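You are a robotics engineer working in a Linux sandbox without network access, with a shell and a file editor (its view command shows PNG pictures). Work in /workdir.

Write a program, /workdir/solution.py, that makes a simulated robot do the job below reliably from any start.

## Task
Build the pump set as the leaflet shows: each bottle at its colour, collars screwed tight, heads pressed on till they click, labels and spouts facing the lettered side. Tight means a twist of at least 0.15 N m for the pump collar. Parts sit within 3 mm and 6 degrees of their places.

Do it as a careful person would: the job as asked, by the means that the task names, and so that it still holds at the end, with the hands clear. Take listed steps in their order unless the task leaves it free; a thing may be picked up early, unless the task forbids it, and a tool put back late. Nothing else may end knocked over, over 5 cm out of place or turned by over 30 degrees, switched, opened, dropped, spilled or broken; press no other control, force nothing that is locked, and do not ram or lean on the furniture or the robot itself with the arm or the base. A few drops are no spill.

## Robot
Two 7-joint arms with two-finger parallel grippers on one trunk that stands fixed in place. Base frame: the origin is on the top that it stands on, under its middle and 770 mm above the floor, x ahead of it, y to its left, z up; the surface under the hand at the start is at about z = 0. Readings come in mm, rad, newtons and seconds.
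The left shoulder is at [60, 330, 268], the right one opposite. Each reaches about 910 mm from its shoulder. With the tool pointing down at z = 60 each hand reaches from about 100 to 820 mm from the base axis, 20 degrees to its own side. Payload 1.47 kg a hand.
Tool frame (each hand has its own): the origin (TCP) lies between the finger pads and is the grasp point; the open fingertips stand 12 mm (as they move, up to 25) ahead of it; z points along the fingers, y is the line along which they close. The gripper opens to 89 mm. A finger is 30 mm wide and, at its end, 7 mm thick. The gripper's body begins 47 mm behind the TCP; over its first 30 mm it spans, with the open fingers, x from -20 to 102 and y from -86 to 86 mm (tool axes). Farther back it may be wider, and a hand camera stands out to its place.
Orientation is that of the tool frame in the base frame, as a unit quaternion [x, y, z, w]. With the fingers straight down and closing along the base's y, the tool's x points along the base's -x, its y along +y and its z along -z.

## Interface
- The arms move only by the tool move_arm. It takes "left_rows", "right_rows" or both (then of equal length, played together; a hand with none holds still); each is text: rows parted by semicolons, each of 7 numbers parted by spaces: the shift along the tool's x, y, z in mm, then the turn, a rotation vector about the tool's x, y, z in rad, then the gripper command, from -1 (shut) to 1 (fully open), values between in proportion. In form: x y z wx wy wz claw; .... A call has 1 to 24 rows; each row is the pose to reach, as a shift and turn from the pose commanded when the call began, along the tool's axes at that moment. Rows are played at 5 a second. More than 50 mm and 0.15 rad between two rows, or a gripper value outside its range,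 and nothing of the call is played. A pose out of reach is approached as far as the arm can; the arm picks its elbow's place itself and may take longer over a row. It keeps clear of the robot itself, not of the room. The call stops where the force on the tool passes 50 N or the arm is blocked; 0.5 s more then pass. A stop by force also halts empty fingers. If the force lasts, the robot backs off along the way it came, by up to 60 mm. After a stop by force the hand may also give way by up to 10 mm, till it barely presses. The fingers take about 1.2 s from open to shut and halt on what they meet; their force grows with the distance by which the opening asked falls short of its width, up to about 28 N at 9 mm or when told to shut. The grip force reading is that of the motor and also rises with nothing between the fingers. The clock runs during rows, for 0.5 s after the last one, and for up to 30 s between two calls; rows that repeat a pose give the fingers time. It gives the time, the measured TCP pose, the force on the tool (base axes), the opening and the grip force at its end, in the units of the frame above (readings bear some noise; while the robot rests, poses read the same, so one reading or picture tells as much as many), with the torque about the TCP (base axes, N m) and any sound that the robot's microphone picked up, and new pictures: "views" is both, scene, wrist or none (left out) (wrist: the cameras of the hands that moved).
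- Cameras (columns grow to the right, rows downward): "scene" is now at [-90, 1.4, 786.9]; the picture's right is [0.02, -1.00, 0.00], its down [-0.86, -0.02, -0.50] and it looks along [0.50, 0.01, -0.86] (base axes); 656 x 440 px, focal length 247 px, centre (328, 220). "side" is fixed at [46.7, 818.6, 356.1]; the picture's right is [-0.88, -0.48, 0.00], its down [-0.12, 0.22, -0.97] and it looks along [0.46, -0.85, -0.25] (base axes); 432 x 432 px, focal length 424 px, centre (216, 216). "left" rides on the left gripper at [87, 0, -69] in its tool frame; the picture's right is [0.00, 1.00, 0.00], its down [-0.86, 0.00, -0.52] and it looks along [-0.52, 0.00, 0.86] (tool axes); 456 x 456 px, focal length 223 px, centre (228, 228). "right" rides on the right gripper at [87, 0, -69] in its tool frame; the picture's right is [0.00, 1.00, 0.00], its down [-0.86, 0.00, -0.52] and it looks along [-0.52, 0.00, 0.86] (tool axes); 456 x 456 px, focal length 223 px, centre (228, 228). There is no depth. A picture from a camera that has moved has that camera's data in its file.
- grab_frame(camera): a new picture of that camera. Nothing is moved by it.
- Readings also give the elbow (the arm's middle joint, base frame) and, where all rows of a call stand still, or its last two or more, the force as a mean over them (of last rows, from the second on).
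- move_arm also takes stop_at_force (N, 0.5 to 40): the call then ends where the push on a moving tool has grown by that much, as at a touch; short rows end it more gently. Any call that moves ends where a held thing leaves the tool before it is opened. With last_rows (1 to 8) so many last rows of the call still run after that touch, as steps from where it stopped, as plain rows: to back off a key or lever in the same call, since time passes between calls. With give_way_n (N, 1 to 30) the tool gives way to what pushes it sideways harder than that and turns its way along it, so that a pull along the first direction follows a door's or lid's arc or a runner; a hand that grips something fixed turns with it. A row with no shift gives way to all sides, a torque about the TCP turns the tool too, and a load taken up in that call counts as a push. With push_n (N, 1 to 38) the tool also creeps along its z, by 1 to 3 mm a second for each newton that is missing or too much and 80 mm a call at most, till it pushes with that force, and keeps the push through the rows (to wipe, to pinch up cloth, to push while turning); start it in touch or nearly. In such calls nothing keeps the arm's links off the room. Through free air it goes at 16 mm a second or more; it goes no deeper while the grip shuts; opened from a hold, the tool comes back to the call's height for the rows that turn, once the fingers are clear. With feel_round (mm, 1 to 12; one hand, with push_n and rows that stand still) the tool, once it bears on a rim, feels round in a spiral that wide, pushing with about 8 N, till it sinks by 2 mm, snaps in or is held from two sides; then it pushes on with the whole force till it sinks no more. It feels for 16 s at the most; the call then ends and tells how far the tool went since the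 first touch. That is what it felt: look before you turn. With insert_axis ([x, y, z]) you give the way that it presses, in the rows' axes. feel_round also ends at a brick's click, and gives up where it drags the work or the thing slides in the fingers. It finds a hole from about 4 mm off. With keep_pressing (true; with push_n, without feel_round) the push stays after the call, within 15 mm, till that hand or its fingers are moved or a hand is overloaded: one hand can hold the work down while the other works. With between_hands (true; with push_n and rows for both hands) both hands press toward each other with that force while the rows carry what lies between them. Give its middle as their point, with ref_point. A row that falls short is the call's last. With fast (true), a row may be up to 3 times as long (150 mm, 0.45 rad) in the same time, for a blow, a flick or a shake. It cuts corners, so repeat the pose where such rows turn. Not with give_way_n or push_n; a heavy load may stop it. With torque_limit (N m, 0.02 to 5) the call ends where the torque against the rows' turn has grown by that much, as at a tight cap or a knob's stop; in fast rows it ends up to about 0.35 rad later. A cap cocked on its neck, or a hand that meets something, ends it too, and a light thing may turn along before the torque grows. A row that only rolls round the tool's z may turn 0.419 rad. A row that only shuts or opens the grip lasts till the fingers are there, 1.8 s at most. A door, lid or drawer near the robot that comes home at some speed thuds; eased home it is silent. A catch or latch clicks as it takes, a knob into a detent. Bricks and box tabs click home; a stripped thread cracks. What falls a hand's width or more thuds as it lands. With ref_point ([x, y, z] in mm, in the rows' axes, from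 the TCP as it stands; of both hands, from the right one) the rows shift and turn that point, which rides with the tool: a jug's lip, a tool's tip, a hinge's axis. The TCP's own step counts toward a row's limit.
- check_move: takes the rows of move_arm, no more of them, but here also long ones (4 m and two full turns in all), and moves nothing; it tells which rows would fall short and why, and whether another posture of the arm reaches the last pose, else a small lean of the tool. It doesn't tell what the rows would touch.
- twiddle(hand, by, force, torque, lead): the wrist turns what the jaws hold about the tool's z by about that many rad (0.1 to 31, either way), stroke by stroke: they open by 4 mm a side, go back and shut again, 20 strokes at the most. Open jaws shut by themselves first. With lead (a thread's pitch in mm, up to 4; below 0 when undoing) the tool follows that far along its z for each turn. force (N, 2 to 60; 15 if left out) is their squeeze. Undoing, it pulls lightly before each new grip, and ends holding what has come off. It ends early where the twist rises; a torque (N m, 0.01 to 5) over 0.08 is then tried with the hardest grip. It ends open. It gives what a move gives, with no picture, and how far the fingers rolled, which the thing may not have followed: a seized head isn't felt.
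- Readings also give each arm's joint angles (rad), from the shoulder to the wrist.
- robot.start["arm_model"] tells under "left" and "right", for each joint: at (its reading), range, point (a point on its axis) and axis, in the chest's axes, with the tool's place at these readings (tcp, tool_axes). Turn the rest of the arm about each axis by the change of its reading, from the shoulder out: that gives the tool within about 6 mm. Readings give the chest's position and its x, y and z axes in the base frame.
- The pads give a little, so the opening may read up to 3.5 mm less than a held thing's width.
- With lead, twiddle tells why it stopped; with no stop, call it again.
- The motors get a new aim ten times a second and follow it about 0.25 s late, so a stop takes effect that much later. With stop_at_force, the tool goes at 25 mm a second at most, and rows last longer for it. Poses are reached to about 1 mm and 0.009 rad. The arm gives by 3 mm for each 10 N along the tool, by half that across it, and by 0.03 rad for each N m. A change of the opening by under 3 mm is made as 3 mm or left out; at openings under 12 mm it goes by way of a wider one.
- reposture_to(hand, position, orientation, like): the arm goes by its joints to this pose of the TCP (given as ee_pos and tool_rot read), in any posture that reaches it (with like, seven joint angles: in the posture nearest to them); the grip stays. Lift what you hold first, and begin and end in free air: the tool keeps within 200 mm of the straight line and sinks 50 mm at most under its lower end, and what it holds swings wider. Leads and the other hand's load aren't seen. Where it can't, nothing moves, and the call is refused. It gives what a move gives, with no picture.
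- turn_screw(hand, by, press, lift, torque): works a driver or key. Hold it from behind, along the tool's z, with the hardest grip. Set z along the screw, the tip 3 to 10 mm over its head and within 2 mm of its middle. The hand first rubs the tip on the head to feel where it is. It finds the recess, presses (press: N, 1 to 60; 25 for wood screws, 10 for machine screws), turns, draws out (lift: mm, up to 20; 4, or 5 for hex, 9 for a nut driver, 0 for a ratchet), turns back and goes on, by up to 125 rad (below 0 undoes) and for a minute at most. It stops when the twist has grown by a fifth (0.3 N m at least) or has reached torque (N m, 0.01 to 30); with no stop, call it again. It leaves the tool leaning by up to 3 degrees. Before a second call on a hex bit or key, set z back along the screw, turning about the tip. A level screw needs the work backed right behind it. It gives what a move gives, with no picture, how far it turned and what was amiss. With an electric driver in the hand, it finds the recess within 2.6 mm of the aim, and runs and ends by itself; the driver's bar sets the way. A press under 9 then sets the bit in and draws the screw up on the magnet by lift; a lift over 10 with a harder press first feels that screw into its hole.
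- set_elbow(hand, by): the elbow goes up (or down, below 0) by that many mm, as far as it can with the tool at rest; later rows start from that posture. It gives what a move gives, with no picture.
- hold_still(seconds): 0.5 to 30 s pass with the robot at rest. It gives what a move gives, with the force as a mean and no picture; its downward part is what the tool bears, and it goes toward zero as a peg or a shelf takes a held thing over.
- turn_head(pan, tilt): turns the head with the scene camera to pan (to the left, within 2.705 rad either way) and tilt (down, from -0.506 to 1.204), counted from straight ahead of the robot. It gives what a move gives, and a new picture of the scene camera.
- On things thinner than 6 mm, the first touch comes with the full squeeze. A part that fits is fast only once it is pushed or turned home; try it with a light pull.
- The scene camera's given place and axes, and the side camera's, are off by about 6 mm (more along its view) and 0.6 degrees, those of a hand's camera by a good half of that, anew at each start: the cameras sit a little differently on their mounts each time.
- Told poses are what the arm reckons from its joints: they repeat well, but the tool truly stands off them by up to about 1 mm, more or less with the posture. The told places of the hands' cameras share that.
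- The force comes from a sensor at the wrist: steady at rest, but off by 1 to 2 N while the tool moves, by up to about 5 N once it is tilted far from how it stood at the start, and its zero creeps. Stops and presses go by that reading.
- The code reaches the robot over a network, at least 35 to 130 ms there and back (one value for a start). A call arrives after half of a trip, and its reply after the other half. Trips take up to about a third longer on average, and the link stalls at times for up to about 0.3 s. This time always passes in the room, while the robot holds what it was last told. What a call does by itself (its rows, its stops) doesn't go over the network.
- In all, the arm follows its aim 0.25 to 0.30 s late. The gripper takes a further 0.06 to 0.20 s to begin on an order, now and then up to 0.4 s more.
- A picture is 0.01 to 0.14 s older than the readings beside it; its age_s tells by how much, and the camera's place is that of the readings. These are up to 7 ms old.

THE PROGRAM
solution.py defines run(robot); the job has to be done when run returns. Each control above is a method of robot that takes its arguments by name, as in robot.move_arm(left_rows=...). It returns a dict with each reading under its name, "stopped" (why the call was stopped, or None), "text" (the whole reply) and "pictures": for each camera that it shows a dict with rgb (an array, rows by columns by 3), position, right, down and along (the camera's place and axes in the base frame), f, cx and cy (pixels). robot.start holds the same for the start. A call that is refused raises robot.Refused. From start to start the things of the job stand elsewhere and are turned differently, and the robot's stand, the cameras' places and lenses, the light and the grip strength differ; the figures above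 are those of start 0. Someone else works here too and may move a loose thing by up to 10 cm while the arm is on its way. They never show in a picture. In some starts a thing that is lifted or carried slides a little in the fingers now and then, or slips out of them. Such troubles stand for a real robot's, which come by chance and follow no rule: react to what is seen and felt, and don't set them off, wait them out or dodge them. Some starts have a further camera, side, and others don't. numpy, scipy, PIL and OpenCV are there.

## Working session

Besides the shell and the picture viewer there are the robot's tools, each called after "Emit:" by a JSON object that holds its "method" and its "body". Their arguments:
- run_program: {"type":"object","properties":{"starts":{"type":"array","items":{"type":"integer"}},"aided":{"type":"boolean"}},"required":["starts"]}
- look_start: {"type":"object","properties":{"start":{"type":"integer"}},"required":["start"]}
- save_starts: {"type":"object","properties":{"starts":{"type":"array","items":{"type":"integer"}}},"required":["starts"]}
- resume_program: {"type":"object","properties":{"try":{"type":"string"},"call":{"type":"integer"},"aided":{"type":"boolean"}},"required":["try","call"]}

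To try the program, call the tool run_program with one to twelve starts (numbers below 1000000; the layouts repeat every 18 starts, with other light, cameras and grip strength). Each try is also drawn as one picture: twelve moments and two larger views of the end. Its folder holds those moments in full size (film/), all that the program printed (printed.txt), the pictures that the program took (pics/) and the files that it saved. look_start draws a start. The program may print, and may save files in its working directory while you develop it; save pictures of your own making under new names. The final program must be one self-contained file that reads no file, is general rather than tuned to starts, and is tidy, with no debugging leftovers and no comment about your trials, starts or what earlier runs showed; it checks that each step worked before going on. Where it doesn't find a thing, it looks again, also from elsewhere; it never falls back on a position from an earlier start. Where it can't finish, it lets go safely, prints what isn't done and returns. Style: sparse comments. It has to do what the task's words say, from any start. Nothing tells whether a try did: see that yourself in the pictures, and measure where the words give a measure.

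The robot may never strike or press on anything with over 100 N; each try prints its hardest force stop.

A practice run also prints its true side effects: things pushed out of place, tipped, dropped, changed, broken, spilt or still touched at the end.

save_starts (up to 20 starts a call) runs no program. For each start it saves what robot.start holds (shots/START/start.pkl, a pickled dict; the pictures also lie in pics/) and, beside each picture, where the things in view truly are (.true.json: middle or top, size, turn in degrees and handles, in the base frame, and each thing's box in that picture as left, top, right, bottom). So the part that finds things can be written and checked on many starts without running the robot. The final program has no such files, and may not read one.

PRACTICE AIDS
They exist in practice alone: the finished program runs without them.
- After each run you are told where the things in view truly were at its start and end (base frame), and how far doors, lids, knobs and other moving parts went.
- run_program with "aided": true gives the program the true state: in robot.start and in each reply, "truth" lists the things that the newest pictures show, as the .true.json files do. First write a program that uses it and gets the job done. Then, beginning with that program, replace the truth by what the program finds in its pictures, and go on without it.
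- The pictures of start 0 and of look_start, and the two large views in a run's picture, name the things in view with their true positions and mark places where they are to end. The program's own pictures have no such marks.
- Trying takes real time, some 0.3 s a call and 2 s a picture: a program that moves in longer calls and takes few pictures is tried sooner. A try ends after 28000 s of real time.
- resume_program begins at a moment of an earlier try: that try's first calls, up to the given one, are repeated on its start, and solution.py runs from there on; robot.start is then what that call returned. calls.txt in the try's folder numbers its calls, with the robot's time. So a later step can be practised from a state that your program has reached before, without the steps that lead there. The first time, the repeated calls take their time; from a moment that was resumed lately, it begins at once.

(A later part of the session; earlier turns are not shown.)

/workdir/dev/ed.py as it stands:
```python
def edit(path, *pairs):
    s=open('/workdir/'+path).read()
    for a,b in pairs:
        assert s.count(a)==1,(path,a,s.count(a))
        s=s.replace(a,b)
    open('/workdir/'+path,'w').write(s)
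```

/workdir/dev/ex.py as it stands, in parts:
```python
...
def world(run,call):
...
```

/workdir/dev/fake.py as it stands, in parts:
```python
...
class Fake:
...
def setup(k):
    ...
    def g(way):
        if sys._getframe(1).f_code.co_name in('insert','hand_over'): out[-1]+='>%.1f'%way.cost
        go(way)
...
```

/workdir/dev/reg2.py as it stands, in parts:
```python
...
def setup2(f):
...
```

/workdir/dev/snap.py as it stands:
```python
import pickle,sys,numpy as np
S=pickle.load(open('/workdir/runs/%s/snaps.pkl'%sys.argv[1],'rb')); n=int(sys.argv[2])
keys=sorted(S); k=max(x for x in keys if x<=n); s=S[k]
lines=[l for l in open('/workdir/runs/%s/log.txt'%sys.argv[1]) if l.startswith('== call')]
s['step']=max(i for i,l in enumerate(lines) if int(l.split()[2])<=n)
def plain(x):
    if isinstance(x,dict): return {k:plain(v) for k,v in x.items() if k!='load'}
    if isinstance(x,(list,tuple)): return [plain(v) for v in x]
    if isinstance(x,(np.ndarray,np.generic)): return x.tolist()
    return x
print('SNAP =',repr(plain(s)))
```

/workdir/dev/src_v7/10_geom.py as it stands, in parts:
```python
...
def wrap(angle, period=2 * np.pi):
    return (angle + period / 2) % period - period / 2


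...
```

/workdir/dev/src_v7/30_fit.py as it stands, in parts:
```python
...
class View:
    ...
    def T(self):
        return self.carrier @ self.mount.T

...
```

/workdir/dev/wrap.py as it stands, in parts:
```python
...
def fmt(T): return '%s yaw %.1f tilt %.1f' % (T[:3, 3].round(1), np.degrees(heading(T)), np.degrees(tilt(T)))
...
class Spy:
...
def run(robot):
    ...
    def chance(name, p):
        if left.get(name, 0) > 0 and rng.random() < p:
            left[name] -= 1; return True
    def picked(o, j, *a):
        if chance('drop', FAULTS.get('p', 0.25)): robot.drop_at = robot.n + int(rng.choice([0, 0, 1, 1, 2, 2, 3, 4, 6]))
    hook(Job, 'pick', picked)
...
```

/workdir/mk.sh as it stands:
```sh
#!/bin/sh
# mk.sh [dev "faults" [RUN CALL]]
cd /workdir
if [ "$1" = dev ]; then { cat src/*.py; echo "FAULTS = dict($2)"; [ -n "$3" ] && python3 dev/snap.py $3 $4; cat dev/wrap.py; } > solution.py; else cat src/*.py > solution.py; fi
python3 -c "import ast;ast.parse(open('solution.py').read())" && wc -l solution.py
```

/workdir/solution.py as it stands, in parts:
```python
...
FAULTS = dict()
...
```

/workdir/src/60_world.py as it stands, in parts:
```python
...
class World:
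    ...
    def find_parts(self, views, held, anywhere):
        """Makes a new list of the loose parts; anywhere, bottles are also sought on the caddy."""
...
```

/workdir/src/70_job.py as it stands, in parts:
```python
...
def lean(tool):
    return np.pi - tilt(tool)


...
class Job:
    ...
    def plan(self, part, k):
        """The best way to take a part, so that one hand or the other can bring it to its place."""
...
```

```bash
cd /workdir/dev; export OMP_NUM_THREADS=1 OPENBLAS_NUM_THREADS=1; python3 - <<'EOF'
from reg2 import *
import fake
from fake import Fake
for n in '0348 0399 0549'.split():
    w,views,loose,held=setup2('sv/048_start234_%s.pkl'%n); w.find_parts(views,[],True)
    r,j=fake.setup(0); j.world=w
    p=[p for p in w.loose if p.kind.name=='collar'][0]
    import lib
    t0=time.time(); way,g=j.plan(p,2); print(fmt(p.T), way and (way.arm.name,way.cost,g.use,g.width,np.degrees(lean(p.T@g.T))),time.time()-t0)
EOF
```

```text
[ 278.7 -232.5   25.6] yaw 101.5 tilt 92.0 ('right', np.float64(7.726400457847588), 'to pass it to the other hand', 34, np.float64(20.41210326883651)) 0.8430769443511963
[ 279.9 -232.5   25.1] yaw 102.5 tilt 89.4 ('right', np.float64(11.440307061857492), 'to get it out of a tight spot', 20, np.float64(25.603758276550867)) 0.6627371311187744
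[ 279.8 -231.7   25.2] yaw 100.2 tilt 88.5 ('right', np.float64(11.638210057870245), 'to get it out of a tight spot', 20, np.float64(25.40596992026804)) 0.8395850658416748
```

```bash
cd /workdir/dev; export OMP_NUM_THREADS=1 OPENBLAS_NUM_THREADS=1; (python3 reg.py 0 034,035,036 > o1.txt 2>&1 &  python3 reg.py 1 034,035,036 > o2.txt 2>&1; wait); cat o1.txt o2.txt; python3 - <<'EOF'
from ed import edit
edit('dev/wrap.py',("""        if chance('drop', FAULTS.get('p', 0.25)):""","""        if sum(map(len, j.world.stacks)) >= FAULTS.get('after', 0) and chance('drop', FAULTS.get('p', 0.25)):"""))
EOF
```

```text
034_start103 12 unsure 1 33s []
034_start91 12 unsure 1 25s []
034_start94 12 unsure 1 24s []
035_start101 12 unsure 1 23s []
035_start104 12 unsure 3 24s []
035_start98 12 unsure 2 23s []
036_start100 12 unsure 2 24s []
036_start106 12 unsure 2 23s []
036_start93 12 unsure 4 25s []
034_start90 12 unsure 4 27s []
034_start92 12 unsure 4 26s []
034_start95 12 unsure 1 26s []
035_start102 12 unsure 1 23s []
035_start92 12 unsure 3 24s []
035_start99 12 unsure 3 22s []
036_start101 12 unsure 1 22s []
036_start107 12 unsure 1 23s []
036_start97 12 unsure 2 24s []
```

```bash
cd /workdir; ./mk.sh dev "drop=3, after=5, p=0.4"; free -m
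```

```text
2123 solution.py
               total        used        free      shared  buff/cache   available
Mem:            3984         365        2752          13        1108        3619
Swap:              0           0           0
```

Emit:
{"method": "run_program", "body": {"starts": [108,109,110,111,112,113,114,115], "aided": true}}

```text
start 108: the program ran to its end; ended at 1890 s after 1158 calls; force stops 0; side effects: none; picture: runs/050_start108/film.png
truly, at the start (base frame, mm): pump caddy middle [366.0, 63.0, 20.0], turned 28.0 degrees; teal pump bottle middle [343.0, 367.0, 64.0], turned 156.0 degrees; dip tube pump middle [455.0, -138.0, 81.0], turned -90.0 degrees; purple pump bottle middle [402.0, 281.0, 64.0], turned -161.0 degrees; dip tube pump middle [455.0, -200.0, 81.0], turned -90.0 degrees; orange pump bottle middle [219.0, 232.0, 24.0], turned 175.0 degrees; dip tube pump middle [455.0, -262.0, 81.0], turned -90.0 degrees; pump collar middle [335.0, -89.0, 16.0], turned 161.0 degrees; pump head middle [268.0, -100.0, 19.0], turned 149.0 degrees; pump collar middle [378.0, -225.0, 18.0], turned -25.0 degrees; pump head middle [281.0, -200.0, 19.0], turned -90.0 degrees; pump collar middle [378.0, -313.0, 16.0], turned -7.0 degrees; pump head middle [264.0, -353.0, 11.0], turned 56.0 degrees; pump parts rack middle [365.0, -200.0, 56.0], turned -90.0 degrees; hair roller middle [350.0, -554.0, 133.0], turned 180.0 degrees; hair roller middle [300.0, -554.0, 133.0], turned 180.0 degrees
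truly, at the end (base frame, mm): pump caddy middle [366.0, 63.0, 20.0], turned 28.0 degrees; teal pump bottle middle [301.0, 30.0, 68.0], turned 28.0 degrees; dip tube pump middle [301.0, 30.0, 93.0], turned -64.0 degrees; purple pump bottle middle [367.0, 64.0, 68.0], turned 28.0 degrees; dip tube pump middle [367.0, 64.0, 93.0], turned -58.0 degrees; orange pump bottle middle [432.0, 97.0, 68.0], turned 28.0 degrees; dip tube pump middle [432.0, 97.0, 93.0], turned -61.0 degrees; pump collar middle [367.0, 64.0, 120.0], turned 171.0 degrees; pump head middle [307.0, 18.0, 160.0], turned 28.0 degrees; pump collar middle [301.0, 30.0, 120.0], turned -78.0 degrees; pump head middle [373.0, 51.0, 160.0], turned 27.0 degrees; pump collar middle [432.0, 97.0, 120.0], turned 25.0 degrees; pump head middle [284.0, -461.0, 11.0], turned -50.0 degrees; sand satin eyeshadow palette lid middle [265.0, -634.0, 205.0], turned to -0.0 degrees (shut 0.0, open 115.0); sand satin eyeshadow palette middle [265.0, -634.0, 197.0], turned -90.0 degrees; hair roller middle [250.0, -554.0, 133.0], turned 180.0 degrees
truly, parts that move: sand satin eyeshadow palette lid turns from 0 (shut) to 115 (open) degrees: -0 at the start, -0 to -0 on the way, -0 at the end
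[137] the teal bottle slipped from the fingers
** drop head [301.  29. 203.]
[823] the head slipped from the fingers
** drop head [ 277. -360.  280.]
[966] the head slipped from the fingers
[1125] no head is in sight
[1185] no head is in sight
[1243] no head is in sight
[1302] no head is in sight
[1361] no head is in sight
[1422] no head is in sight
[1480] no head is in sight
[1538] no head is in sight
[1595] no head is in sight
[1652] no head is in sight
[1711] no head is in sight
[1769] no head is in sight
[1825] no head is in sight
[1884] no head is in sight
Gave up: no head is in sight.
Not done: the head of the orange bottle; the check of the teal bottle's spout; the check of the purple bottle's spout; the check of the orange bottle's spout.

start 109: the program ran to its end; ended at 1073 s after 649 calls; force stops 0; side effects: none; picture: runs/050_start109/film.png
truly, at the start (base frame, mm): pump caddy middle [378.0, 75.0, 20.0], turned 88.0 degrees; teal pump bottle middle [406.0, 288.0, 64.0], turned -70.0 degrees; dip tube pump middle [465.0, -132.0, 81.0], turned -91.0 degrees; purple pump bottle middle [482.0, 300.0, 64.0], turned 176.0 degrees; dip tube pump middle [463.0, -194.0, 81.0], turned -91.0 degrees; orange pump bottle middle [329.0, 300.0, 64.0], turned -148.0 degrees; dip tube pump middle [462.0, -256.0, 81.0], turned -91.0 degrees; pump collar middle [380.0, -131.0, 18.0], turned -91.0 degrees; pump head middle [334.0, -108.0, 19.0], turned -171.0 degrees; pump collar middle [378.0, -193.0, 18.0], turned -91.0 degrees; pump head middle [202.0, -188.0, 11.0], turned -18.0 degrees; pump collar middle [377.0, -255.0, 18.0], turned -91.0 degrees; pump head middle [317.0, -245.0, 19.0], turned 5.0 degrees; pump parts rack middle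 [373.0, -192.0, 56.0], turned -91.0 degrees; hair roller middle [350.0, -554.0, 133.0], turned 180.0 degrees; hair roller middle [300.0, -554.0, 133.0], turned 180.0 degrees
truly, at the end (base frame, mm): pump caddy middle [378.0, 75.0, 20.0], turned 88.0 degrees; teal pump bottle middle [376.0, 1.0, 68.0], turned 89.0 degrees; dip tube pump middle [376.0, 2.0, 93.0], turned -85.0 degrees; purple pump bottle middle [377.0, 75.0, 68.0], turned 90.0 degrees; dip tube pump middle [378.0, 75.0, 93.0], turned -60.0 degrees; orange pump bottle middle [380.0, 148.0, 68.0], turned 89.0 degrees; dip tube pump middle [380.0, 148.0, 93.0], turned -67.0 degrees; pump collar middle [380.0, 148.0, 120.0], turned -81.0 degrees; pump head middle [392.0, 75.0, 160.0], turned 88.0 degrees; pump collar middle [377.0, 75.0, 120.0], turned -111.0 degrees; pump head middle [393.0, 148.0, 160.0], turned 89.0 degrees; pump collar middle [376.0, 1.0, 120.0], turned -83.0 degrees; pump head middle [389.0, 1.0, 161.0], turned 89.0 degrees; sand satin eyeshadow palette lid middle [265.0, -634.0, 205.0], turned to -0.0 degrees (shut 0.0, open 115.0); sand satin eyeshadow palette middle [265.0, -634.0, 197.0], turned -90.0 degrees; hair roller middle [250.0, -554.0, 133.0], turned 180.0 degrees
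truly, parts that move: sand satin eyeshadow palette lid turns from 0 (shut) to 115 (open) degrees: -0 at the start, -0 to -0 on the way, -0 at the end
[192] the orange bottle slipped from the fingers
** drop collar [377.   0. 229.]
[453] the collar slipped from the fingers
** drop collar [ 379. -192.   58.]
[602] the collar slipped from the fingers
** drop head [ 317. -231.   63.]
[838] the head slipped from the fingers
The pump set is built.

start 110: the program ran to its end; ended at 1069 s after 647 calls; force stops 0; side effects: none; picture: runs/050_start110/film.png
truly, at the start (base frame, mm): pump caddy middle [275.0, 108.0, 20.0], turned -131.0 degrees; teal pump bottle middle [305.0, 380.0, 64.0], turned -90.0 degrees; dip tube pump middle [405.0, -138.0, 81.0], turned -90.0 degrees; purple pump bottle middle [433.0, 383.0, 64.0], turned -89.0 degrees; dip tube pump middle [405.0, -200.0, 81.0], turned -90.0 degrees; orange pump bottle middle [183.0, 388.0, 64.0], turned -94.0 degrees; dip tube pump middle [405.0, -262.0, 81.0], turned -90.0 degrees; pump collar middle [290.0, -88.0, 16.0], turned 45.0 degrees; pump head middle [134.0, -119.0, 11.0], turned -19.0 degrees; pump collar middle [296.0, -244.0, 18.0], turned -123.0 degrees; pump head middle [231.0, -200.0, 19.0], turned -90.0 degrees; pump collar middle [287.0, -313.0, 16.0], turned -144.0 degrees; pump head middle [197.0, -259.0, 19.0], turned 150.0 degrees; pump parts rack middle [315.0, -200.0, 56.0], turned -90.0 degrees; hair roller middle [300.0, -554.0, 133.0], turned 180.0 degrees; leaflet middle [590.0, 69.0, 133.0], turned -80.0 degrees
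truly, at the end (base frame, mm): pump caddy middle [275.0, 108.0, 20.0], turned -131.0 degrees; teal pump bottle middle [324.0, 163.0, 68.0], turned -131.0 degrees; dip tube pump middle [323.0, 164.0, 93.0], turned -26.0 degrees; purple pump bottle middle [277.0, 108.0, 68.0], turned -131.0 degrees; dip tube pump middle [277.0, 108.0, 93.0], turned 23.0 degrees; orange pump bottle middle [227.0, 52.0, 68.0], turned -130.0 degrees; dip tube pump middle [227.0, 52.0, 93.0], turned -13.0 degrees; pump collar middle [324.0, 163.0, 120.0], turned 116.0 degrees; pump head middle [267.0, 117.0, 160.0], turned -131.0 degrees; pump collar middle [277.0, 108.0, 120.0], turned -65.0 degrees; pump head middle [313.0, 172.0, 161.0], turned -131.0 degrees; pump collar middle [227.0, 52.0, 120.0], turned -83.0 degrees; pump head middle [217.0, 61.0, 160.0], turned -131.0 degrees; sand satin eyeshadow palette lid middle [215.0, -634.0, 205.0], turned to -0.0 degrees (shut 0.0, open 115.0); hair roller middle [200.0, -554.0, 133.0], turned 180.0 degrees; striped box middle [255.0, -715.0, 325.0], turned -115.0 degrees
truly, parts that move: sand satin eyeshadow palette lid turns from 0 (shut) to 115 (open) degrees: -0 at the start, -0 to -0 on the way, -0 at the end
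** drop collar [322. 164. 229.]
[364] the collar slipped from the fingers
** drop collar [276. 107. 230.]
[528] the collar slipped from the fingers
[929] no head is in sight
The pump set is built.

start 111: the program ran to its end; ended at 1117 s after 664 calls; force stops 0; side effects: none; picture: runs/050_start111/film.png
truly, at the start (base frame, mm): pump caddy middle [276.0, 51.0, 20.0], turned 38.0 degrees; teal pump bottle middle [315.0, 329.0, 64.0], turned 24.0 degrees; dip tube pump middle [411.0, -177.0, 81.0], turned -85.0 degrees; purple pump bottle middle [440.0, 299.0, 64.0], turned -111.0 degrees; dip tube pump middle [417.0, -239.0, 81.0], turned -85.0 degrees; orange pump bottle middle [197.0, 219.0, 61.0], turned 131.0 degrees; dip tube pump middle [423.0, -301.0, 81.0], turned -85.0 degrees; pump collar middle [360.0, -172.0, 18.0], turned 122.0 degrees; pump head middle [189.0, -164.0, 19.0], turned -129.0 degrees; pump collar middle [337.0, -266.0, 18.0], turned -19.0 degrees; pump head middle [282.0, -235.0, 19.0], turned 1.0 degrees; pump collar middle [329.0, -362.0, 15.0], turned 145.0 degrees; pump head middle [229.0, -333.0, 19.0], turned -127.0 degrees; pump parts rack middle [328.0, -248.0, 56.0], turned -85.0 degrees; leaflet middle [633.0, 132.0, 133.0], turned -76.0 degrees; bottle board middle [322.0, 291.0, 4.0], turned -88.0 degrees
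truly, at the end (base frame, mm): pump caddy middle [276.0, 51.0, 20.0], turned 38.0 degrees; teal pump bottle middle [218.0, 6.0, 68.0], turned 40.0 degrees; dip tube pump middle [217.0, 6.0, 93.0], turned -19.0 degrees; purple pump bottle middle [277.0, 51.0, 68.0], turned 38.0 degrees; dip tube pump middle [277.0, 52.0, 93.0], turned -24.0 degrees; orange pump bottle middle [334.0, 97.0, 68.0], turned 39.0 degrees; dip tube pump middle [334.0, 97.0, 93.0], turned -21.0 degrees; pump collar middle [277.0, 51.0, 120.0], turned -148.0 degrees; pump head middle [343.0, 86.0, 160.0], turned 38.0 degrees; pump collar middle [218.0, 6.0, 120.0], turned -84.0 degrees; pump head middle [225.0, -5.0, 160.0], turned 38.0 degrees; pump collar middle [334.0, 97.0, 120.0], turned 169.0 degrees; pump head middle [285.0, 41.0, 160.0], turned 38.0 degrees; sand satin eyeshadow palette lid middle [215.0, -684.0, 205.0], turned to -0.0 degrees (shut 0.0, open 115.0); hair roller middle [200.0, -604.0, 133.0], turned 180.0 degrees; sand satin eyeshadow palette middle [215.0, -684.0, 197.0], turned -90.0 degrees
truly, parts that move: sand satin eyeshadow palette lid turns from 0 (shut) to 115 (open) degrees: -0 at the start, -0 to -0 on the way, -0 at the end
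** drop collar [217.   6. 198.]
[350] the collar slipped from the fingers
** drop head [ 459. -283.  307.]
[689] the head slipped from the fingers
** drop head [ 286. -220.  235.]
[784] the head slipped from the fingers
The pump set is built.

start 112: the program ran to its end; ended at 1224 s after 759 calls; force stops 0; side effects: none; picture: runs/050_start112/film.png
truly, at the start (base frame, mm): pump caddy middle [352.0, 43.0, 20.0], turned 120.0 degrees; teal pump bottle middle [349.0, 281.0, 64.0], turned 2.0 degrees; dip tube pump middle [468.0, -162.0, 81.0], turned -89.0 degrees; purple pump bottle middle [448.0, 267.0, 64.0], turned -90.0 degrees; dip tube pump middle [470.0, -224.0, 81.0], turned -89.0 degrees; orange pump bottle middle [261.0, 327.0, 64.0], turned -81.0 degrees; dip tube pump middle [471.0, -286.0, 81.0], turned -89.0 degrees; pump collar middle [394.0, -160.0, 18.0], turned -134.0 degrees; pump head middle [277.0, -164.0, 19.0], turned -89.0 degrees; pump collar middle [367.0, -237.0, 18.0], turned -62.0 degrees; pump head middle [240.0, -258.0, 8.0], turned -45.0 degrees; pump collar middle [386.0, -288.0, 18.0], turned -89.0 degrees; pump head middle [284.0, -302.0, 19.0], turned -18.0 degrees; pump parts rack middle [380.0, -226.0, 56.0], turned -89.0 degrees; leaflet middle [637.0, -43.0, 133.0], turned -92.0 degrees; bottle board middle [325.0, 301.0, 4.0], turned -90.0 degrees
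truly, at the end (base frame, mm): pump caddy middle [352.0, 43.0, 20.0], turned 121.0 degrees; teal pump bottle middle [389.0, -21.0, 68.0], turned 120.0 degrees; dip tube pump middle [389.0, -20.0, 93.0], turned -89.0 degrees; purple pump bottle middle [352.0, 44.0, 68.0], turned 119.0 degrees; dip tube pump middle [352.0, 44.0, 93.0], turned -28.0 degrees; orange pump bottle middle [314.0, 107.0, 68.0], turned 121.0 degrees; dip tube pump middle [314.0, 107.0, 93.0], turned -93.0 degrees; pump collar middle [314.0, 107.0, 120.0], turned -84.0 degrees; pump head middle [364.0, 51.0, 160.0], turned 121.0 degrees; pump collar middle [352.0, 44.0, 120.0], turned 28.0 degrees; pump head middle [326.0, 114.0, 160.0], turned 120.0 degrees; pump collar middle [389.0, -21.0, 120.0], turned 76.0 degrees; pump head middle [401.0, -13.0, 160.0], turned 120.0 degrees; sand satin eyeshadow palette lid middle [265.0, -684.0, 205.0], turned to -0.0 degrees (shut 0.0, open 115.0); hair roller middle [250.0, -604.0, 133.0], turned -180.0 degrees; sand satin eyeshadow palette middle [265.0, -684.0, 197.0], turned -90.0 degrees
truly, parts that move: sand satin eyeshadow palette lid turns from 0 (shut) to 115 (open) degrees: -0 at the start, -0 to -0 on the way, -0 at the end
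** drop collar [352.  43. 199.]
[408] the collar slipped from the fingers
** drop head [390. -20. 235.]
[651] the head slipped from the fingers
[797] the head didn't go in
[856] the head didn't go in
** drop head [436. 210. 233.]
[917] the head slipped from the fingers
[1021] the head lies awkwardly
The pump set is built.

start 113: the program ran to its end; ended at 874 s after 538 calls; force stops 0; side effects: none; picture: runs/050_start113/film.png
truly, at the start (base frame, mm): pump caddy middle [333.0, 39.0, 20.0], turned -1.0 degrees; teal pump bottle middle [344.0, 256.0, 64.0], turned -65.0 degrees; dip tube pump middle [475.0, -160.0, 81.0], turned -90.0 degrees; purple pump bottle middle [464.0, 233.0, 64.0], turned -97.0 degrees; dip tube pump middle [475.0, -222.0, 81.0], turned -90.0 degrees; orange pump bottle middle [252.0, 221.0, 64.0], turned -96.0 degrees; dip tube pump middle [476.0, -284.0, 81.0], turned -90.0 degrees; pump collar middle [390.0, -161.0, 18.0], turned -90.0 degrees; pump head middle [292.0, -142.0, 19.0], turned 150.0 degrees; pump collar middle [425.0, -218.0, 18.0], turned 58.0 degrees; pump head middle [272.0, -212.0, 19.0], turned 46.0 degrees; pump collar middle [330.0, -338.0, 15.0], turned 102.0 degrees; pump head middle [302.0, -286.0, 19.0], turned -90.0 degrees; pump parts rack middle [385.0, -223.0, 56.0], turned -90.0 degrees; bottle board middle [361.0, 250.0, 4.0], turned -87.0 degrees; leaflet middle [692.0, 131.0, 133.0], turned -87.0 degrees
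truly, at the end (base frame, mm): pump caddy middle [333.0, 39.0, 20.0], turned -1.0 degrees; teal pump bottle middle [259.0, 40.0, 68.0], turned 0.0 degrees; dip tube pump middle [259.0, 39.0, 93.0], turned -27.0 degrees; purple pump bottle middle [333.0, 39.0, 68.0], turned 0.0 degrees; dip tube pump middle [332.0, 39.0, 93.0], turned -30.0 degrees; orange pump bottle middle [408.0, 38.0, 68.0], turned 0.0 degrees; dip tube pump middle [408.0, 38.0, 93.0], turned -35.0 degrees; pump collar middle [259.0, 40.0, 120.0], turned -163.0 degrees; pump head middle [332.0, 25.0, 160.0], turned -1.0 degrees; pump collar middle [333.0, 39.0, 120.0], turned -48.0 degrees; pump head middle [408.0, 24.0, 160.0], turned 0.0 degrees; pump collar middle [408.0, 38.0, 120.0], turned 126.0 degrees; pump head middle [259.0, 26.0, 161.0], turned 0.0 degrees; hair roller middle [250.0, -604.0, 133.0], turned 180.0 degrees; hair roller middle [300.0, -604.0, 133.0], turned 180.0 degrees; striped box lid middle [305.0, -765.0, 377.0], turned -115.0 degrees
truly, parts that move: sand satin eyeshadow palette lid turns from 0 (shut) to 115 (open) degrees: -0 at the start, -0 to -0 on the way, -0 at the end
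[424] the collar wasn't taken
The pump set is built.

start 114: the program ran to its end; ended at 1347 s after 848 calls; force stops 0; side effects: none; picture: runs/050_start114/film.png
truly, at the start (base frame, mm): pump caddy middle [341.0, 7.0, 20.0], turned -65.0 degrees; teal pump bottle middle [297.0, 280.0, 64.0], turned -53.0 degrees; dip tube pump middle [403.0, -247.0, 81.0], turned -89.0 degrees; purple pump bottle middle [388.0, 272.0, 64.0], turned 70.0 degrees; dip tube pump middle [404.0, -309.0, 81.0], turned -89.0 degrees; orange pump bottle middle [118.0, 215.0, 24.0], turned 0.0 degrees; dip tube pump middle [406.0, -371.0, 81.0], turned -89.0 degrees; pump collar middle [333.0, -197.0, 16.0], turned 21.0 degrees; pump head middle [210.0, -217.0, 19.0], turned 14.0 degrees; pump collar middle [290.0, -300.0, 18.0], turned 110.0 degrees; pump head middle [225.0, -319.0, 19.0], turned 45.0 degrees; pump collar middle [305.0, -406.0, 18.0], turned -22.0 degrees; pump head middle [226.0, -395.0, 19.0], turned 31.0 degrees; leaflet middle [586.0, 111.0, 133.0], turned -87.0 degrees; hair roller middle [300.0, -654.0, 133.0], turned -180.0 degrees; pump parts rack middle [314.0, -311.0, 56.0], turned -89.0 degrees
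truly, at the end (base frame, mm): pump caddy middle [341.0, 7.0, 20.0], turned -65.0 degrees; teal pump bottle middle [311.0, 75.0, 68.0], turned -65.0 degrees; dip tube pump middle [310.0, 75.0, 93.0], turned -35.0 degrees; purple pump bottle middle [341.0, 8.0, 68.0], turned -65.0 degrees; dip tube pump middle [342.0, 7.0, 93.0], turned -35.0 degrees; orange pump bottle middle [371.0, -61.0, 68.0], turned -65.0 degrees; dip tube pump middle [372.0, -61.0, 93.0], turned 175.0 degrees; pump collar middle [371.0, -61.0, 120.0], turned -113.0 degrees; pump head middle [359.0, -67.0, 160.0], turned -65.0 degrees; pump collar middle [341.0, 8.0, 120.0], turned -174.0 degrees; pump head middle [329.0, 2.0, 160.0], turned -65.0 degrees; pump collar middle [311.0, 75.0, 120.0], turned 41.0 degrees; pump head middle [298.0, 69.0, 160.0], turned -66.0 degrees; hair roller middle [200.0, -654.0, 133.0], turned -180.0 degrees; hair roller middle [250.0, -654.0, 133.0], turned -180.0 degrees; sand satin eyeshadow palette lid middle [215.0, -734.0, 205.0], turned to -0.0 degrees (shut 0.0, open 115.0)
truly, parts that move: sand satin eyeshadow palette lid turns from 0 (shut) to 115 (open) degrees: -0 at the start, -0 to -0 on the way, -0 at the end; white drawer unit top drawer slides from 0 (shut) to 250 (open) mm: -0 at the start, -0 to -0 on the way, -0 at the end
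** drop collar [ 333. -190.   53.]
[442] the collar slipped from the fingers
** drop collar [ 334. -185.  233.]
[638] the collar slipped from the fingers
** drop collar [332.  26. 329.]
[742] the collar slipped from the fingers
[857] the collar lies awkwardly
[883] the collar has moved
[1206] the head sits crooked in the fingers
The pump set is built.

start 115: the program ran to its end; ended at 1181 s after 702 calls; force stops 0; side effects: none; picture: runs/050_start115/film.png
truly, at the start (base frame, mm): pump caddy middle [341.0, 119.0, 20.0], turned -12.0 degrees; teal pump bottle middle [314.0, 377.0, 64.0], turned 25.0 degrees; dip tube pump middle [391.0, -137.0, 81.0], turned -86.0 degrees; purple pump bottle middle [516.0, 415.0, 24.0], turned 29.0 degrees; dip tube pump middle [396.0, -199.0, 81.0], turned -86.0 degrees; orange pump bottle middle [188.0, 361.0, 64.0], turned 71.0 degrees; dip tube pump middle [400.0, -260.0, 81.0], turned -86.0 degrees; pump collar middle [335.0, -109.0, 18.0], turned -118.0 degrees; pump head middle [201.0, -47.0, 11.0], turned -79.0 degrees; pump collar middle [285.0, -223.0, 18.0], turned 38.0 degrees; pump head middle [207.0, -205.0, 19.0], turned 66.0 degrees; pump collar middle [290.0, -310.0, 18.0], turned 112.0 degrees; pump head middle [212.0, -322.0, 19.0], turned -6.0 degrees; pump parts rack middle [306.0, -205.0, 56.0], turned -86.0 degrees; leaflet middle [637.0, 153.0, 133.0], turned -81.0 degrees; bottle board middle [320.0, 341.0, 4.0], turned -83.0 degrees
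truly, at the end (base frame, mm): pump caddy middle [341.0, 119.0, 20.0], turned -12.0 degrees; teal pump bottle middle [269.0, 135.0, 68.0], turned -12.0 degrees; dip tube pump middle [269.0, 135.0, 93.0], turned -103.0 degrees; purple pump bottle middle [342.0, 119.0, 68.0], turned -13.0 degrees; dip tube pump middle [342.0, 119.0, 93.0], turned -13.0 degrees; orange pump bottle middle [414.0, 103.0, 68.0], turned -12.0 degrees; dip tube pump middle [414.0, 103.0, 93.0], turned -51.0 degrees; pump collar middle [342.0, 119.0, 120.0], turned 123.0 degrees; pump head middle [339.0, 106.0, 160.0], turned -12.0 degrees; pump collar middle [414.0, 103.0, 120.0], turned 38.0 degrees; pump head middle [266.0, 122.0, 160.0], turned -13.0 degrees; pump collar middle [269.0, 135.0, 120.0], turned -68.0 degrees; pump head middle [411.0, 90.0, 160.0], turned -13.0 degrees; sand satin eyeshadow palette lid middle [215.0, -634.0, 205.0], turned to -0.0 degrees (shut 0.0, open 115.0); sand satin eyeshadow palette middle [215.0, -634.0, 197.0], turned -90.0 degrees; striped box lid middle [255.0, -715.0, 377.0], turned -115.0 degrees
truly, parts that move: sand satin eyeshadow palette lid turns from 0 (shut) to 115 (open) degrees: -0 at the start, -0 to -0 on the way, -0 at the end
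** drop pump [412. 102. 325.]
[346] the pump slipped from the fingers
** drop collar [ 284. -222.  229.]
[617] the collar slipped from the fingers
** drop collar [412. 102. 198.]
[710] the collar slipped from the fingers
[859] the right hand doesn't get where it should
The pump set is built.
```

```bash
cd /workdir; f() { awk -v a=$2 -v b=$3 '/^  #/{t=$2; gsub(/[\[\]]/,"",t); if (t+0>0) n=t+0} n>=a && n<=b' runs/$1/log.txt | grep -v "shot\|repo\|(sup\|peek\|OFF\| caddy \[" | cut -c1-190; }; f 050_start112 735 800 | head -60; echo ......; f 050_start115 845 862
```

```text
    first 0.76 best 0.99 n 82 of 103
 load head slid [0.1 0.1 0.8] [  0.6   0.  -10.8] [402.5 -15.1 212.3] err [-0.5 -0.1  0.3] yaw 109.8/110.0 tilt 0.5/1.0
 on_seat collar 0 sup 0.68 n 84 off [-0.1 -0.1  0. ] [389.3 -20.  120.2] err [-0.7 -0.   0.2] yaw 120.6/75.0 tilt 0.0/0.0
  #420 [741.9] r move reach<insert<install<fit_head p[389.4, -20.3, 206.6] w24.5 F[-0.3, -0.3, 0.6] {'stop_at_force': 8} 
    first 0.68 best 0.95 n 82 of 51
 load head slid [0.1 0.  0.9] [  0.6   0.  -10.7] [401.5 -13.  180.7] err [-0.5 -0.  -0.3] yaw 120.5/120.0 tilt 0.2/1.0
 on_seat collar 0 sup 0.86 n 64 off [-0.1 -0.   0. ] [389.4 -19.9 120.3] err [-0.6  0.1  0.3] yaw 120.6/75.0 tilt 0.0/0.0
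  #422 [743.8] r move reach<insert<install<fit_head p[389.3, -20.1, 206.8] w24.5 F[-0.3, -0.3, 0.4] {'stop_at_force': 8} 
  #423 [745.4] r move lower<insert<install<fit_head p[389.0, -20.1, 193.5] w24.5 F[-0.1, 0.1, -0.8] {'stop_at_force': 4} stopped in row 5 (right hand): the force on the tool changed by as mu
  #424 [746.3] r move press<on_stem<lower<insert<install p[389.0, -19.9, 192.5] w24.5 F[-0.2, -0.1, -0.3]  
  #425 [747.1] r move press<on_stem<lower<insert<install p[389.5, -19.5, 192.6] w24.5 F[-0.6, -0.6, 3.6]  
  #426 [747.9] r move press<on_stem<lower<insert<install p[389.4, -19.6, 192.5] w24.5 F[-1.0, -0.7, 6.5]  
  #427 [748.7] r move press<on_stem<lower<insert<install p[389.0, -20.0, 192.7] w24.5 F[-0.1, -0.1, -0.6]  
  #428 [749.6] r move on_stem<lower<insert<install<fit_h p[389.5, -19.6, 196.6] w24.5 F[-0.6, -0.2, -0.2]  
  #429 [750.6] r move on_stem<lower<insert<install<fit_h p[389.7, -19.6, 193.2] w24.5 F[-0.4, 0.1, -0.4]  
  #430 [751.6] r move lower<insert<install<fit_head p[390.5, -20.2, 195.5] w24.5 F[-0.1, -0.1, -0.5]  
  #431 [753.3] r move lower<insert<install<fit_head p[390.5, -19.6, 192.8] w24.5 F[-0.6, 0.1, 0.8] {'stop_at_force': 3} stopped in row 4 (right hand): the force on the tool changed by as muc
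  #432 [754.5] r move lower<insert<install<fit_head p[388.1, -20.7, 193.5] w24.5 F[-0.3, 0.0, -0.7]  
  #433 [756.0] r move lower<insert<install<fit_head p[388.7, -20.0, 192.6] w24.5 F[-0.7, -0.1, 1.0] {'stop_at_force': 3} stopped in row 4 (right hand): the force on the tool changed by as mu
  #434 [757.0] r move lower<insert<install<fit_head p[389.6, -20.3, 194.5] w24.5 F[-0.5, -0.1, -0.2]  
  #435 [758.5] r move lower<insert<install<fit_head p[389.7, -19.6, 192.6] w24.5 F[-0.8, 0.2, 0.7] {'stop_at_force': 3} stopped in row 4 (right hand): the force on the tool changed by as muc
  #436 [759.5] r move lower<insert<install<fit_head p[388.1, -21.0, 194.6] w24.5 F[-0.4, -0.1, -0.4]  
  #437 [761.0] r move lower<insert<install<fit_head p[388.7, -20.4, 192.5] w24.5 F[-0.2, 0.3, 0.9] {'stop_at_force': 3} stopped in row 4 (right hand): the force on the tool changed by as muc
  #438 [762.0] r move lower<insert<install<fit_head p[388.8, -20.3, 194.4] w24.5 F[-0.6, -0.1, -0.7]  
  #439 [763.5] r move lower<insert<install<fit_head p[388.8, -19.7, 192.7] w24.5 F[-0.8, -0.1, 0.9] {'stop_at_force': 3} stopped in row 4 (right hand): the force on the tool changed by as mu
  #440 [764.7] r move lower<insert<install<fit_head p[389.3, -21.5, 193.9] w24.5 F[-0.3, -0.4, -0.4]  
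  #441 [766.1] r move lower<insert<install<fit_head p[389.7, -21.1, 192.9] w24.5 F[-0.7, -0.1, 0.9] {'stop_at_force': 3} stopped in row 4 (right hand): the force on the tool changed by as mu
  #442 [767.1] r move lower<insert<install<fit_head p[391.6, -20.5, 194.8] w24.5 F[-0.4, -0.1, -0.3]  
  #443 [768.6] r move lower<insert<install<fit_head p[391.6, -20.0, 193.2] w24.5 F[-0.7, 0.0, 0.7] {'stop_at_force': 3} stopped in row 4 (right hand): the force on the tool changed by as muc
  #444 [770.4] r move lower<insert<install<fit_head p[387.3, -19.4, 195.1] w24.5 F[-0.2, 0.1, -0.5]  
  #445 [771.9] r move lower<insert<install<fit_head p[388.0, -19.6, 192.9] w24.5 F[-0.1, 0.0, 0.9] {'stop_at_force': 3} stopped in row 4 (right hand): the force on the tool changed by as muc
  #446 [772.9] r move lower<insert<install<fit_head p[390.1, -22.4, 194.8] w24.5 F[-0.5, 0.1, -0.7]  
  #447 [774.4] r move lower<insert<install<fit_head p[390.5, -22.0, 193.0] w24.5 F[-0.4, 0.2, 1.0] {'stop_at_force': 3} stopped in row 4 (right hand): the force on the tool changed by as muc
  #448 [775.4] r move lower<insert<install<fit_head p[389.0, -18.6, 194.9] w24.5 F[-0.1, 0.0, -0.6]  
  #449 [777.0] r move lower<insert<install<fit_head p[389.5, -18.5, 192.7] w24.5 F[-0.4, -0.4, 0.9] {'stop_at_force': 3} stopped in row 4 (right hand): the force on the tool changed by as mu
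  #450 [778.0] r move lower<insert<install<fit_head p[388.1, -22.3, 194.6] w24.5 F[-0.2, 0.2, -0.4]  
  #451 [779.5] r move lower<insert<install<fit_head p[388.6, -21.2, 192.6] w24.5 F[-0.3, 0.3, 1.1] {'stop_at_force': 3} stopped in row 4 (right hand): the force on the tool changed by as muc
  #452 [780.7] r move lower<insert<install<fit_head p[390.3, -20.2, 194.7] w24.5 F[-0.2, -0.1, -0.4]  
  #453 [781.9] r move lower<insert<install<fit_head p[390.2, -19.9, 193.0] w24.5 F[-0.6, 0.2, 0.9] {'stop_at_force': 3} stopped in row 3 (right hand): the force on the tool changed by as muc
  #454 [782.9] r move lower<insert<install<fit_head p[387.6, -20.2, 194.7] w24.5 F[0.0, -0.1, -0.4]  
  #455 [784.4] r move lower<insert<install<fit_head p[388.1, -19.8, 192.8] w24.5 F[-0.1, -0.5, 1.1] {'stop_at_force': 3} stopped in row 4 (right hand): the force on the tool changed by as mu
  #456 [785.4] r move lower<insert<install<fit_head p[390.0, -21.2, 194.1] w24.5 F[0.1, -0.2, -0.6]  
  #457 [786.7] r move lower<insert<install<fit_head p[390.2, -20.7, 192.9] w24.5 F[-0.3, -0.1, 0.7] {'stop_at_force': 3} stopped in row 3 (right hand): the force on the tool changed by as mu
  #458 [787.7] r move lower<insert<install<fit_head p[387.9, -19.2, 194.9] w24.5 F[-0.2, 0.2, -0.4]  
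  #459 [789.1] r move lower<insert<install<fit_head p[389.0, -18.7, 192.7] w24.5 F[-0.1, 0.0, 0.4] {'stop_at_force': 3} stopped in row 4 (right hand): the force on the tool changed by as muc
  #460 [790.1] r move lower<insert<install<fit_head p[388.5, -22.3, 194.7] w24.5 F[-0.1, 0.1, -0.4]  
  #461 [791.6] r move lower<insert<install<fit_head p[389.0, -21.7, 192.8] w24.5 F[-0.3, 0.2, 1.0] {'stop_at_force': 3} stopped in row 4 (right hand): the force on the tool changed by as muc
  #462 [792.6] r move lower<insert<install<fit_head p[390.0, -19.8, 194.8] w24.5 F[-0.3, 0.0, -0.5]  
  #463 [794.1] r move lower<insert<install<fit_head p[390.0, -19.2, 193.0] w24.5 F[-0.4, 0.3, 0.9] {'stop_at_force': 3} stopped in row 4 (right hand): the force on the tool changed by as muc
  #464 [795.1] r move lower<insert<install<fit_head p[387.8, -21.6, 195.2] w24.5 F[-0.2, -0.2, -0.2]  
  #465 [796.6] r move lower<insert<install<fit_head p[388.5, -20.7, 192.9] w24.5 F[0.0, 0.5, 0.9] {'stop_at_force': 3} stopped in row 4 (right hand): the force on the tool changed by as much
  #466 [797.6] r move lift<lower<insert<install<fit_head p[387.3, -21.8, 206.1] w24.5 F[-0.4, -0.2, -0.5]  
!! Setback ("the head didn't go in",) insert<install<fit_head
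  #467 [798.5] r move rise<travel<go<insert<install<fit_ p[386.6, -22.6, 236.7] w24.5 F[-0.7, -0.1, -0.3]  
    first 0.86 best 0.91 n 86 of 51
 load head slid [ 0.1 -0.2  1. ] [  0.2  -0.  -11.2] [402.1 -13.1 212.4] err [ 0.1 -0.1  0.4] yaw 120.1/120.0 tilt 0.4/1.0
 on_seat collar 0 sup 0.33 n 80 off [-0.   0.1  0. ] [389.3 -19.8 120.3] err [ -1.7   0.2 -44.7] yaw 120.6/76.0 tilt 0.0/1.0
......
   POSTURE off [-0.11 -1.    0.7   2.42 -0.76 -0.37 -0.27] [ 1.21  0.39 -0.64 -0.14 -1.2   0.87  0.64]
  #475 [857.7] r move swing<swing<swing<swing<travel<go< p[212.5, -309.2, 235.4] w88.8 F[1.2, -0.9, 0.1]  
 track head [ 211.  -322.3   19.4] err [ 0.  -0.3  0.4] yaw -5.6/-6.0 tilt 0.0/0.0
  #477 [859.1] r move reach<pick<fetch<install<fit_head p[212.7, -309.2, 233.5] w37.2 F[1.0, -0.7, 0.0]  right hand out of reach, approached as far as the arm can: row 1 (row 1: the arm woul
!! Surprise ("the right hand doesn't get where it should",) reach<pick<fetch<install<fit_head
  #478 [860.7] l move grip<survey p[199.9, 474.9, 370.3] w88.5 F[-0.3, 0.6, 0.4]  
```

View /workdir/runs/050_start108/film.png

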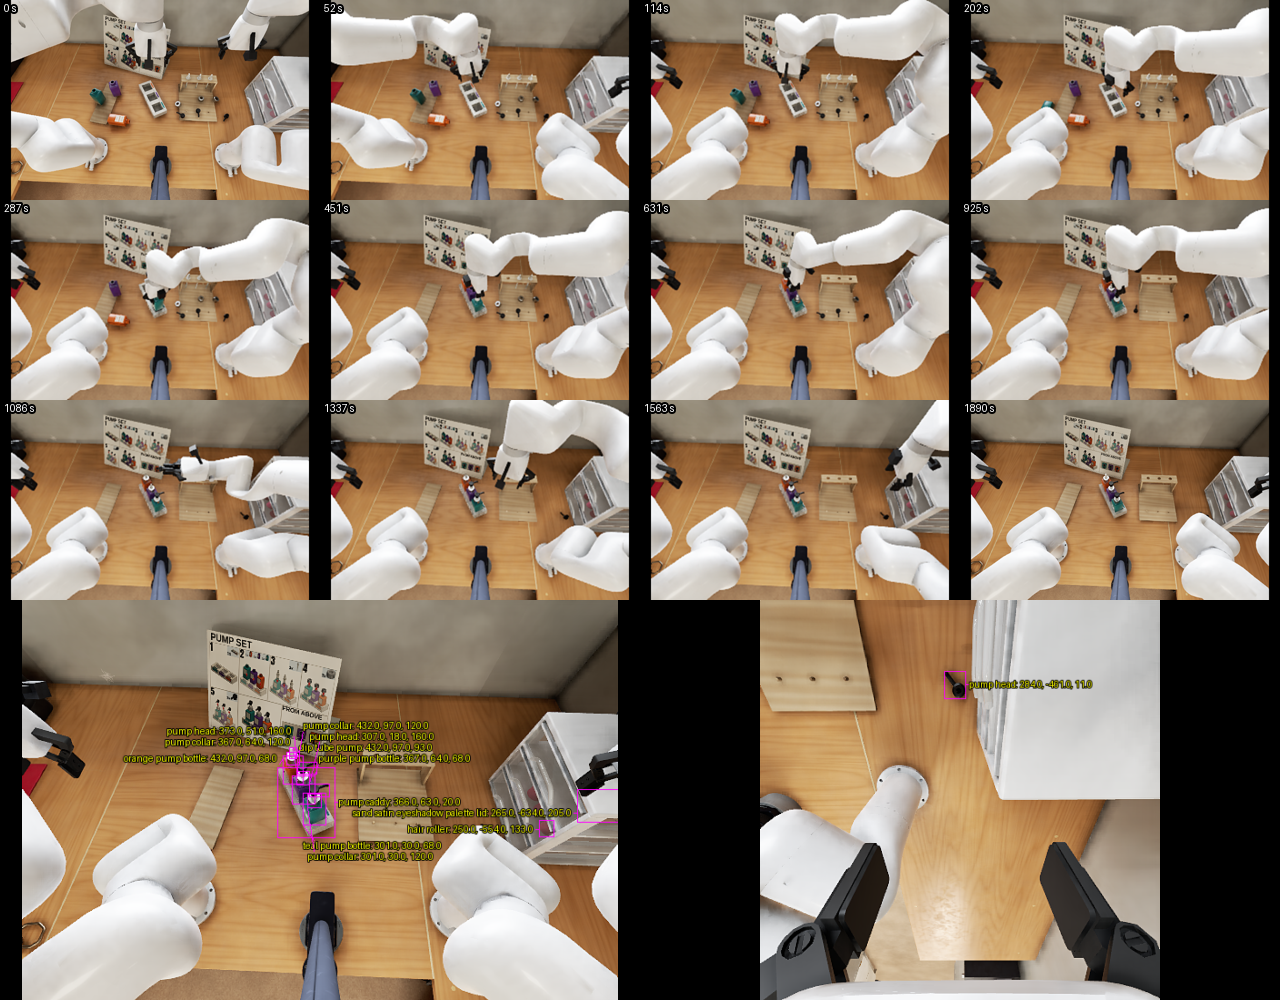

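```bash
cd /workdir; f() { awk -v a=$2 -v b=$3 '/^  #/{t=$2; gsub(/[\[\]]/,"",t); if (t+0>0) n=t+0} n>=a && n<=b' runs/$1/log.txt | grep -v "shot\|repo\|(sup\|peek\|OFF\| caddy \[" | cut -c1-170 | sed 's/stopped in row.*/STOP/'; }; f 050_start112 798 812; echo ...; f 050_start112 852 900 | head -60; echo; echo weights; for r in runs/04[678]_*/ runs/050_*/; do grep -A1 "grip<take<pick" $r/log.txt | grep -A1 "w4[5-9]" | grep "grip<take\|lift<pick" | sed 's/.*F\[[^,]*,[^,]*, //; s/\].*//' | paste - - | awk '{printf "%.1f ", $2-$1}'; done; echo
```

```text
  #467 [798.5] r move rise<travel<go<insert<install<fit_ p[386.6, -22.6, 236.7] w24.5 F[-0.7, -0.1, -0.3]  
    first 0.86 best 0.91 n 86 of 51
 load head slid [ 0.1 -0.2  1. ] [  0.2  -0.  -11.2] [402.1 -13.1 212.4] err [ 0.1 -0.1  0.4] yaw 120.1/120.0 tilt 0.4/1.0
 on_seat collar 0 sup 0.33 n 80 off [-0.   0.1  0. ] [389.3 -19.8 120.3] err [ -1.7   0.2 -44.7] yaw 120.6/76.0 tilt 0.0/1.0
  #470 [802.2] r move reach<insert<install<fit_head p[389.3, -20.2, 207.2] w24.5 F[-0.1, -0.5, -0.5] {'stop_at_force': 8} 
    first 0.33 best 0.92 n 84 of 51
 load head slid [ 0.1 -0.2  1. ] [  0.3   0.  -11.2] [401.4 -12.9 181.4] err [-0.6  0.1  0.4] yaw 120.7/120.0 tilt 0.2/1.0
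 on_seat collar 0 sup 0.24 n 72 off [0.3 0.3 0. ] [389.1 -19.6 120.4] err [ -0.9   1.4 -13.6] yaw 120.6/77.0 tilt 0.0/0.0
  #472 [804.8] r move reach<insert<install<fit_head p[389.7, -19.9, 206.3] w24.5 F[-0.1, -0.2, -0.2] {'stop_at_force': 8} 
  #473 [806.4] r move lower<insert<install<fit_head p[389.8, -19.3, 192.7] w24.5 F[-0.2, -0.2, 0.8] {'stop_at_force': 4} STOP
  #474 [807.2] r move press<on_stem<lower<insert<install p[389.8, -20.2, 192.6] w24.5 F[-0.5, 0.2, 3.3]  
  #475 [808.0] r move press<on_stem<lower<insert<install p[389.7, -19.4, 192.3] w24.5 F[-0.8, -0.7, 6.7]  
  #476 [808.8] r move press<on_stem<lower<insert<install p[390.7, -18.6, 192.0] w24.5 F[-1.0, -0.8, 8.9]  
  #477 [809.6] r move press<on_stem<lower<insert<install p[390.4, -20.2, 191.9] w24.5 F[-0.2, -0.2, 0.3]  
  #478 [810.5] r move on_stem<lower<insert<install<fit_h p[390.5, -19.6, 195.5] w24.5 F[0.3, 0.0, -0.2]  
  #479 [811.5] r move on_stem<lower<insert<install<fit_h p[390.4, -19.8, 192.2] w24.5 F[0.0, -0.3, -0.1]  
...
  #512 [852.1] r move lower<insert<install<fit_head p[390.1, -19.2, 194.7] w24.5 F[-0.1, -0.2, -0.1]  
  #513 [853.4] r move lower<insert<install<fit_head p[389.6, -18.8, 193.1] w24.5 F[-0.1, -0.1, 1.1] {'stop_at_force': 3} STOP
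  #514 [854.4] r move lower<insert<install<fit_head p[388.4, -21.9, 194.7] w24.5 F[0.3, -0.2, -0.2]  
  #515 [855.9] r move lower<insert<install<fit_head p[388.4, -20.5, 192.7] w24.5 F[0.1, 0.2, 1.7] {'stop_at_force': 3} STOP
  #516 [856.9] r move lift<lower<insert<install<fit_head p[387.9, -21.2, 206.2] w24.5 F[0.1, -0.4, -0.2]  
!! Setback ("the head didn't go in",) insert<install<fit_head
  #517 [857.8] r move rise<travel<go<insert<install<fit_ p[387.3, -22.2, 237.4] w24.1 F[0.2, -0.1, -0.3]  
    first 0.24 best 0.93 n 81 of 51
 load head slid [ 0.1 -0.3 -1.6] [  0.2   0.  -13.8] [402.2 -12.8 208.5] err [-0.8  0.2  0.5] yaw 117.7/117.0 tilt 0.5/1.0
 on_seat collar 0 sup 0.27 n 81 off [0.4 0.2 0. ] [389.  -19.4 120.4] err [ -2.    0.6 -40.6] yaw 120.6/74.0 tilt 0.0/0.0
  #520 [861.4] r move reach<insert<install<fit_head p[388.8, -20.2, 208.1] w24.1 F[-0.1, -0.1, 0.1] {'stop_at_force': 8} 
    first 0.27 best 0.94 n 81 of 51
 load head slid [ 0.1 -0.3 -1.6] [  0.2   0.  -13.8] [401.  -12.8 179.8] err [-0.   0.2  0.8] yaw 120.4/120.0 tilt 0.1/1.0
 on_seat collar 0 sup 0.48 n 66 off [-0.2  0.   0. ] [389.5 -20.  120.4] err [  0.5   1.  -11.6] yaw 120.6/76.0 tilt 0.0/0.0
  #522 [863.2] r move reach<insert<install<fit_head p[388.6, -20.2, 208.7] w24.1 F[0.1, 0.0, -0.1] {'stop_at_force': 8} 
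  #523 [864.8] r move lower<insert<install<fit_head p[389.7, -20.5, 195.9] w24.1 F[0.5, -0.3, 0.0] {'stop_at_force': 4} STOP
  #524 [865.6] r move press<on_stem<lower<insert<install p[389.0, -20.4, 194.6] w24.1 F[0.3, -0.4, 2.5]  
  #525 [866.5] r move press<on_stem<lower<insert<install p[388.7, -20.5, 194.6] w24.1 F[0.4, -0.2, 1.6]  
  #526 [867.3] r move press<insert<install<fit_head p[389.2, -20.3, 194.6] w24.1 F[0.1, -0.8, 4.5]  
  #527 [868.1] r move press<insert<install<fit_head p[389.3, -19.9, 194.6] w24.1 F[0.1, -1.4, 7.6]  
  #528 [868.9] r move press<insert<install<fit_head p[388.8, -20.2, 194.1] w24.1 F[0.2, -1.4, 10.0]  
  #529 [869.8] r move press<insert<install<fit_head p[389.1, -20.1, 193.9] w24.1 F[-0.9, -1.4, 11.7]  
  #530 [870.6] r move press<insert<install<fit_head p[389.1, -19.7, 193.0] w24.1 F[-0.8, -2.2, 14.3]  
  #531 [871.4] r move press<insert<install<fit_head p[388.9, -20.2, 188.8] w24.1 F[0.1, -0.3, 10.6]  heard: snap
  #532 [872.2] r move press<insert<install<fit_head p[388.9, -20.3, 188.6] w24.1 F[-0.1, -0.4, 13.4]  
  #533 [873.0] r move press<insert<install<fit_head p[387.9, -20.6, 189.0] w24.1 F[0.7, -0.3, 2.2]  
  #534 [874.3] r move grip<let_go<insert<install<fit_hea p[387.8, -20.5, 189.0] w37.1 F[0.2, -0.1, 1.3]  
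  #535 [875.9] r move let_go<insert<install<fit_head p[388.3, -20.2, 233.2] w37.1 F[0.3, -0.2, 0.9]  
 on_seat head 0 sup 0.93 n 82 off [ 0.1  0.3 -0.9] [401.2 -12.6 159.6] err [ 0.2  0.4 -0.4] yaw 120.4/120.0 tilt 0.0/1.0
== call 536 t 876 cpu 147 fit_head [1]
 examined head [443.4 208.2  12.7] yaw 84.7 tilt 90.5
 plan head ('left', np.float64(4.2), 'to pass it to the other hand', 'lean 4', array([ 0.26, -0.25,  0.  ,  2.31,  0.08,  1.08,  0.17]))

weights
-1.4 -1.2 -1.3 -1.2 -1.1 -1.1 -1.0 -0.8 -1.0 -1.1 -1.1 -1.0 -1.2 -1.3 -1.5 -1.1 -0.9 -1.2 -1.2 -1.1 -1.2 -1.0 -1.3 -1.1 -1.8 -1.5 -1.2 -1.2 -1.1 -1.4 -0.9 -0.9 -1.3 -0.9 -1.1 -1.0 -1.2 -1.5 -1.1 -1.3 -1.7 -1.4 -1.4 -1.7 -1.0 -0.9 -1.7 -1.3 -1.2 -1.0 -1.2 -1.0 -1.2 -0.8 -1.3 -1.2 -0.9 -0.8 -1.6 -1.1 -0.9 -1.2 -1.3 -1.3 -1.0 -1.5 -1.2 -1.1 -1.2 -1.4 -1.2 -0.7 -1.1 -1.0 -1.5 -1.4 -1.1 -1.1 -1.1 -1.6 -1.3 -1.0 -1.1 -1.1 -1.2 -1.0 -1.2 -1.3 -1.0 -1.3 -1.6 -1.0 -1.1 -1.2 -1.3 -1.3 -1.0 -1.1 -1.2 -0.8 -1.8 -1.1 -1.3 -1.0 
```

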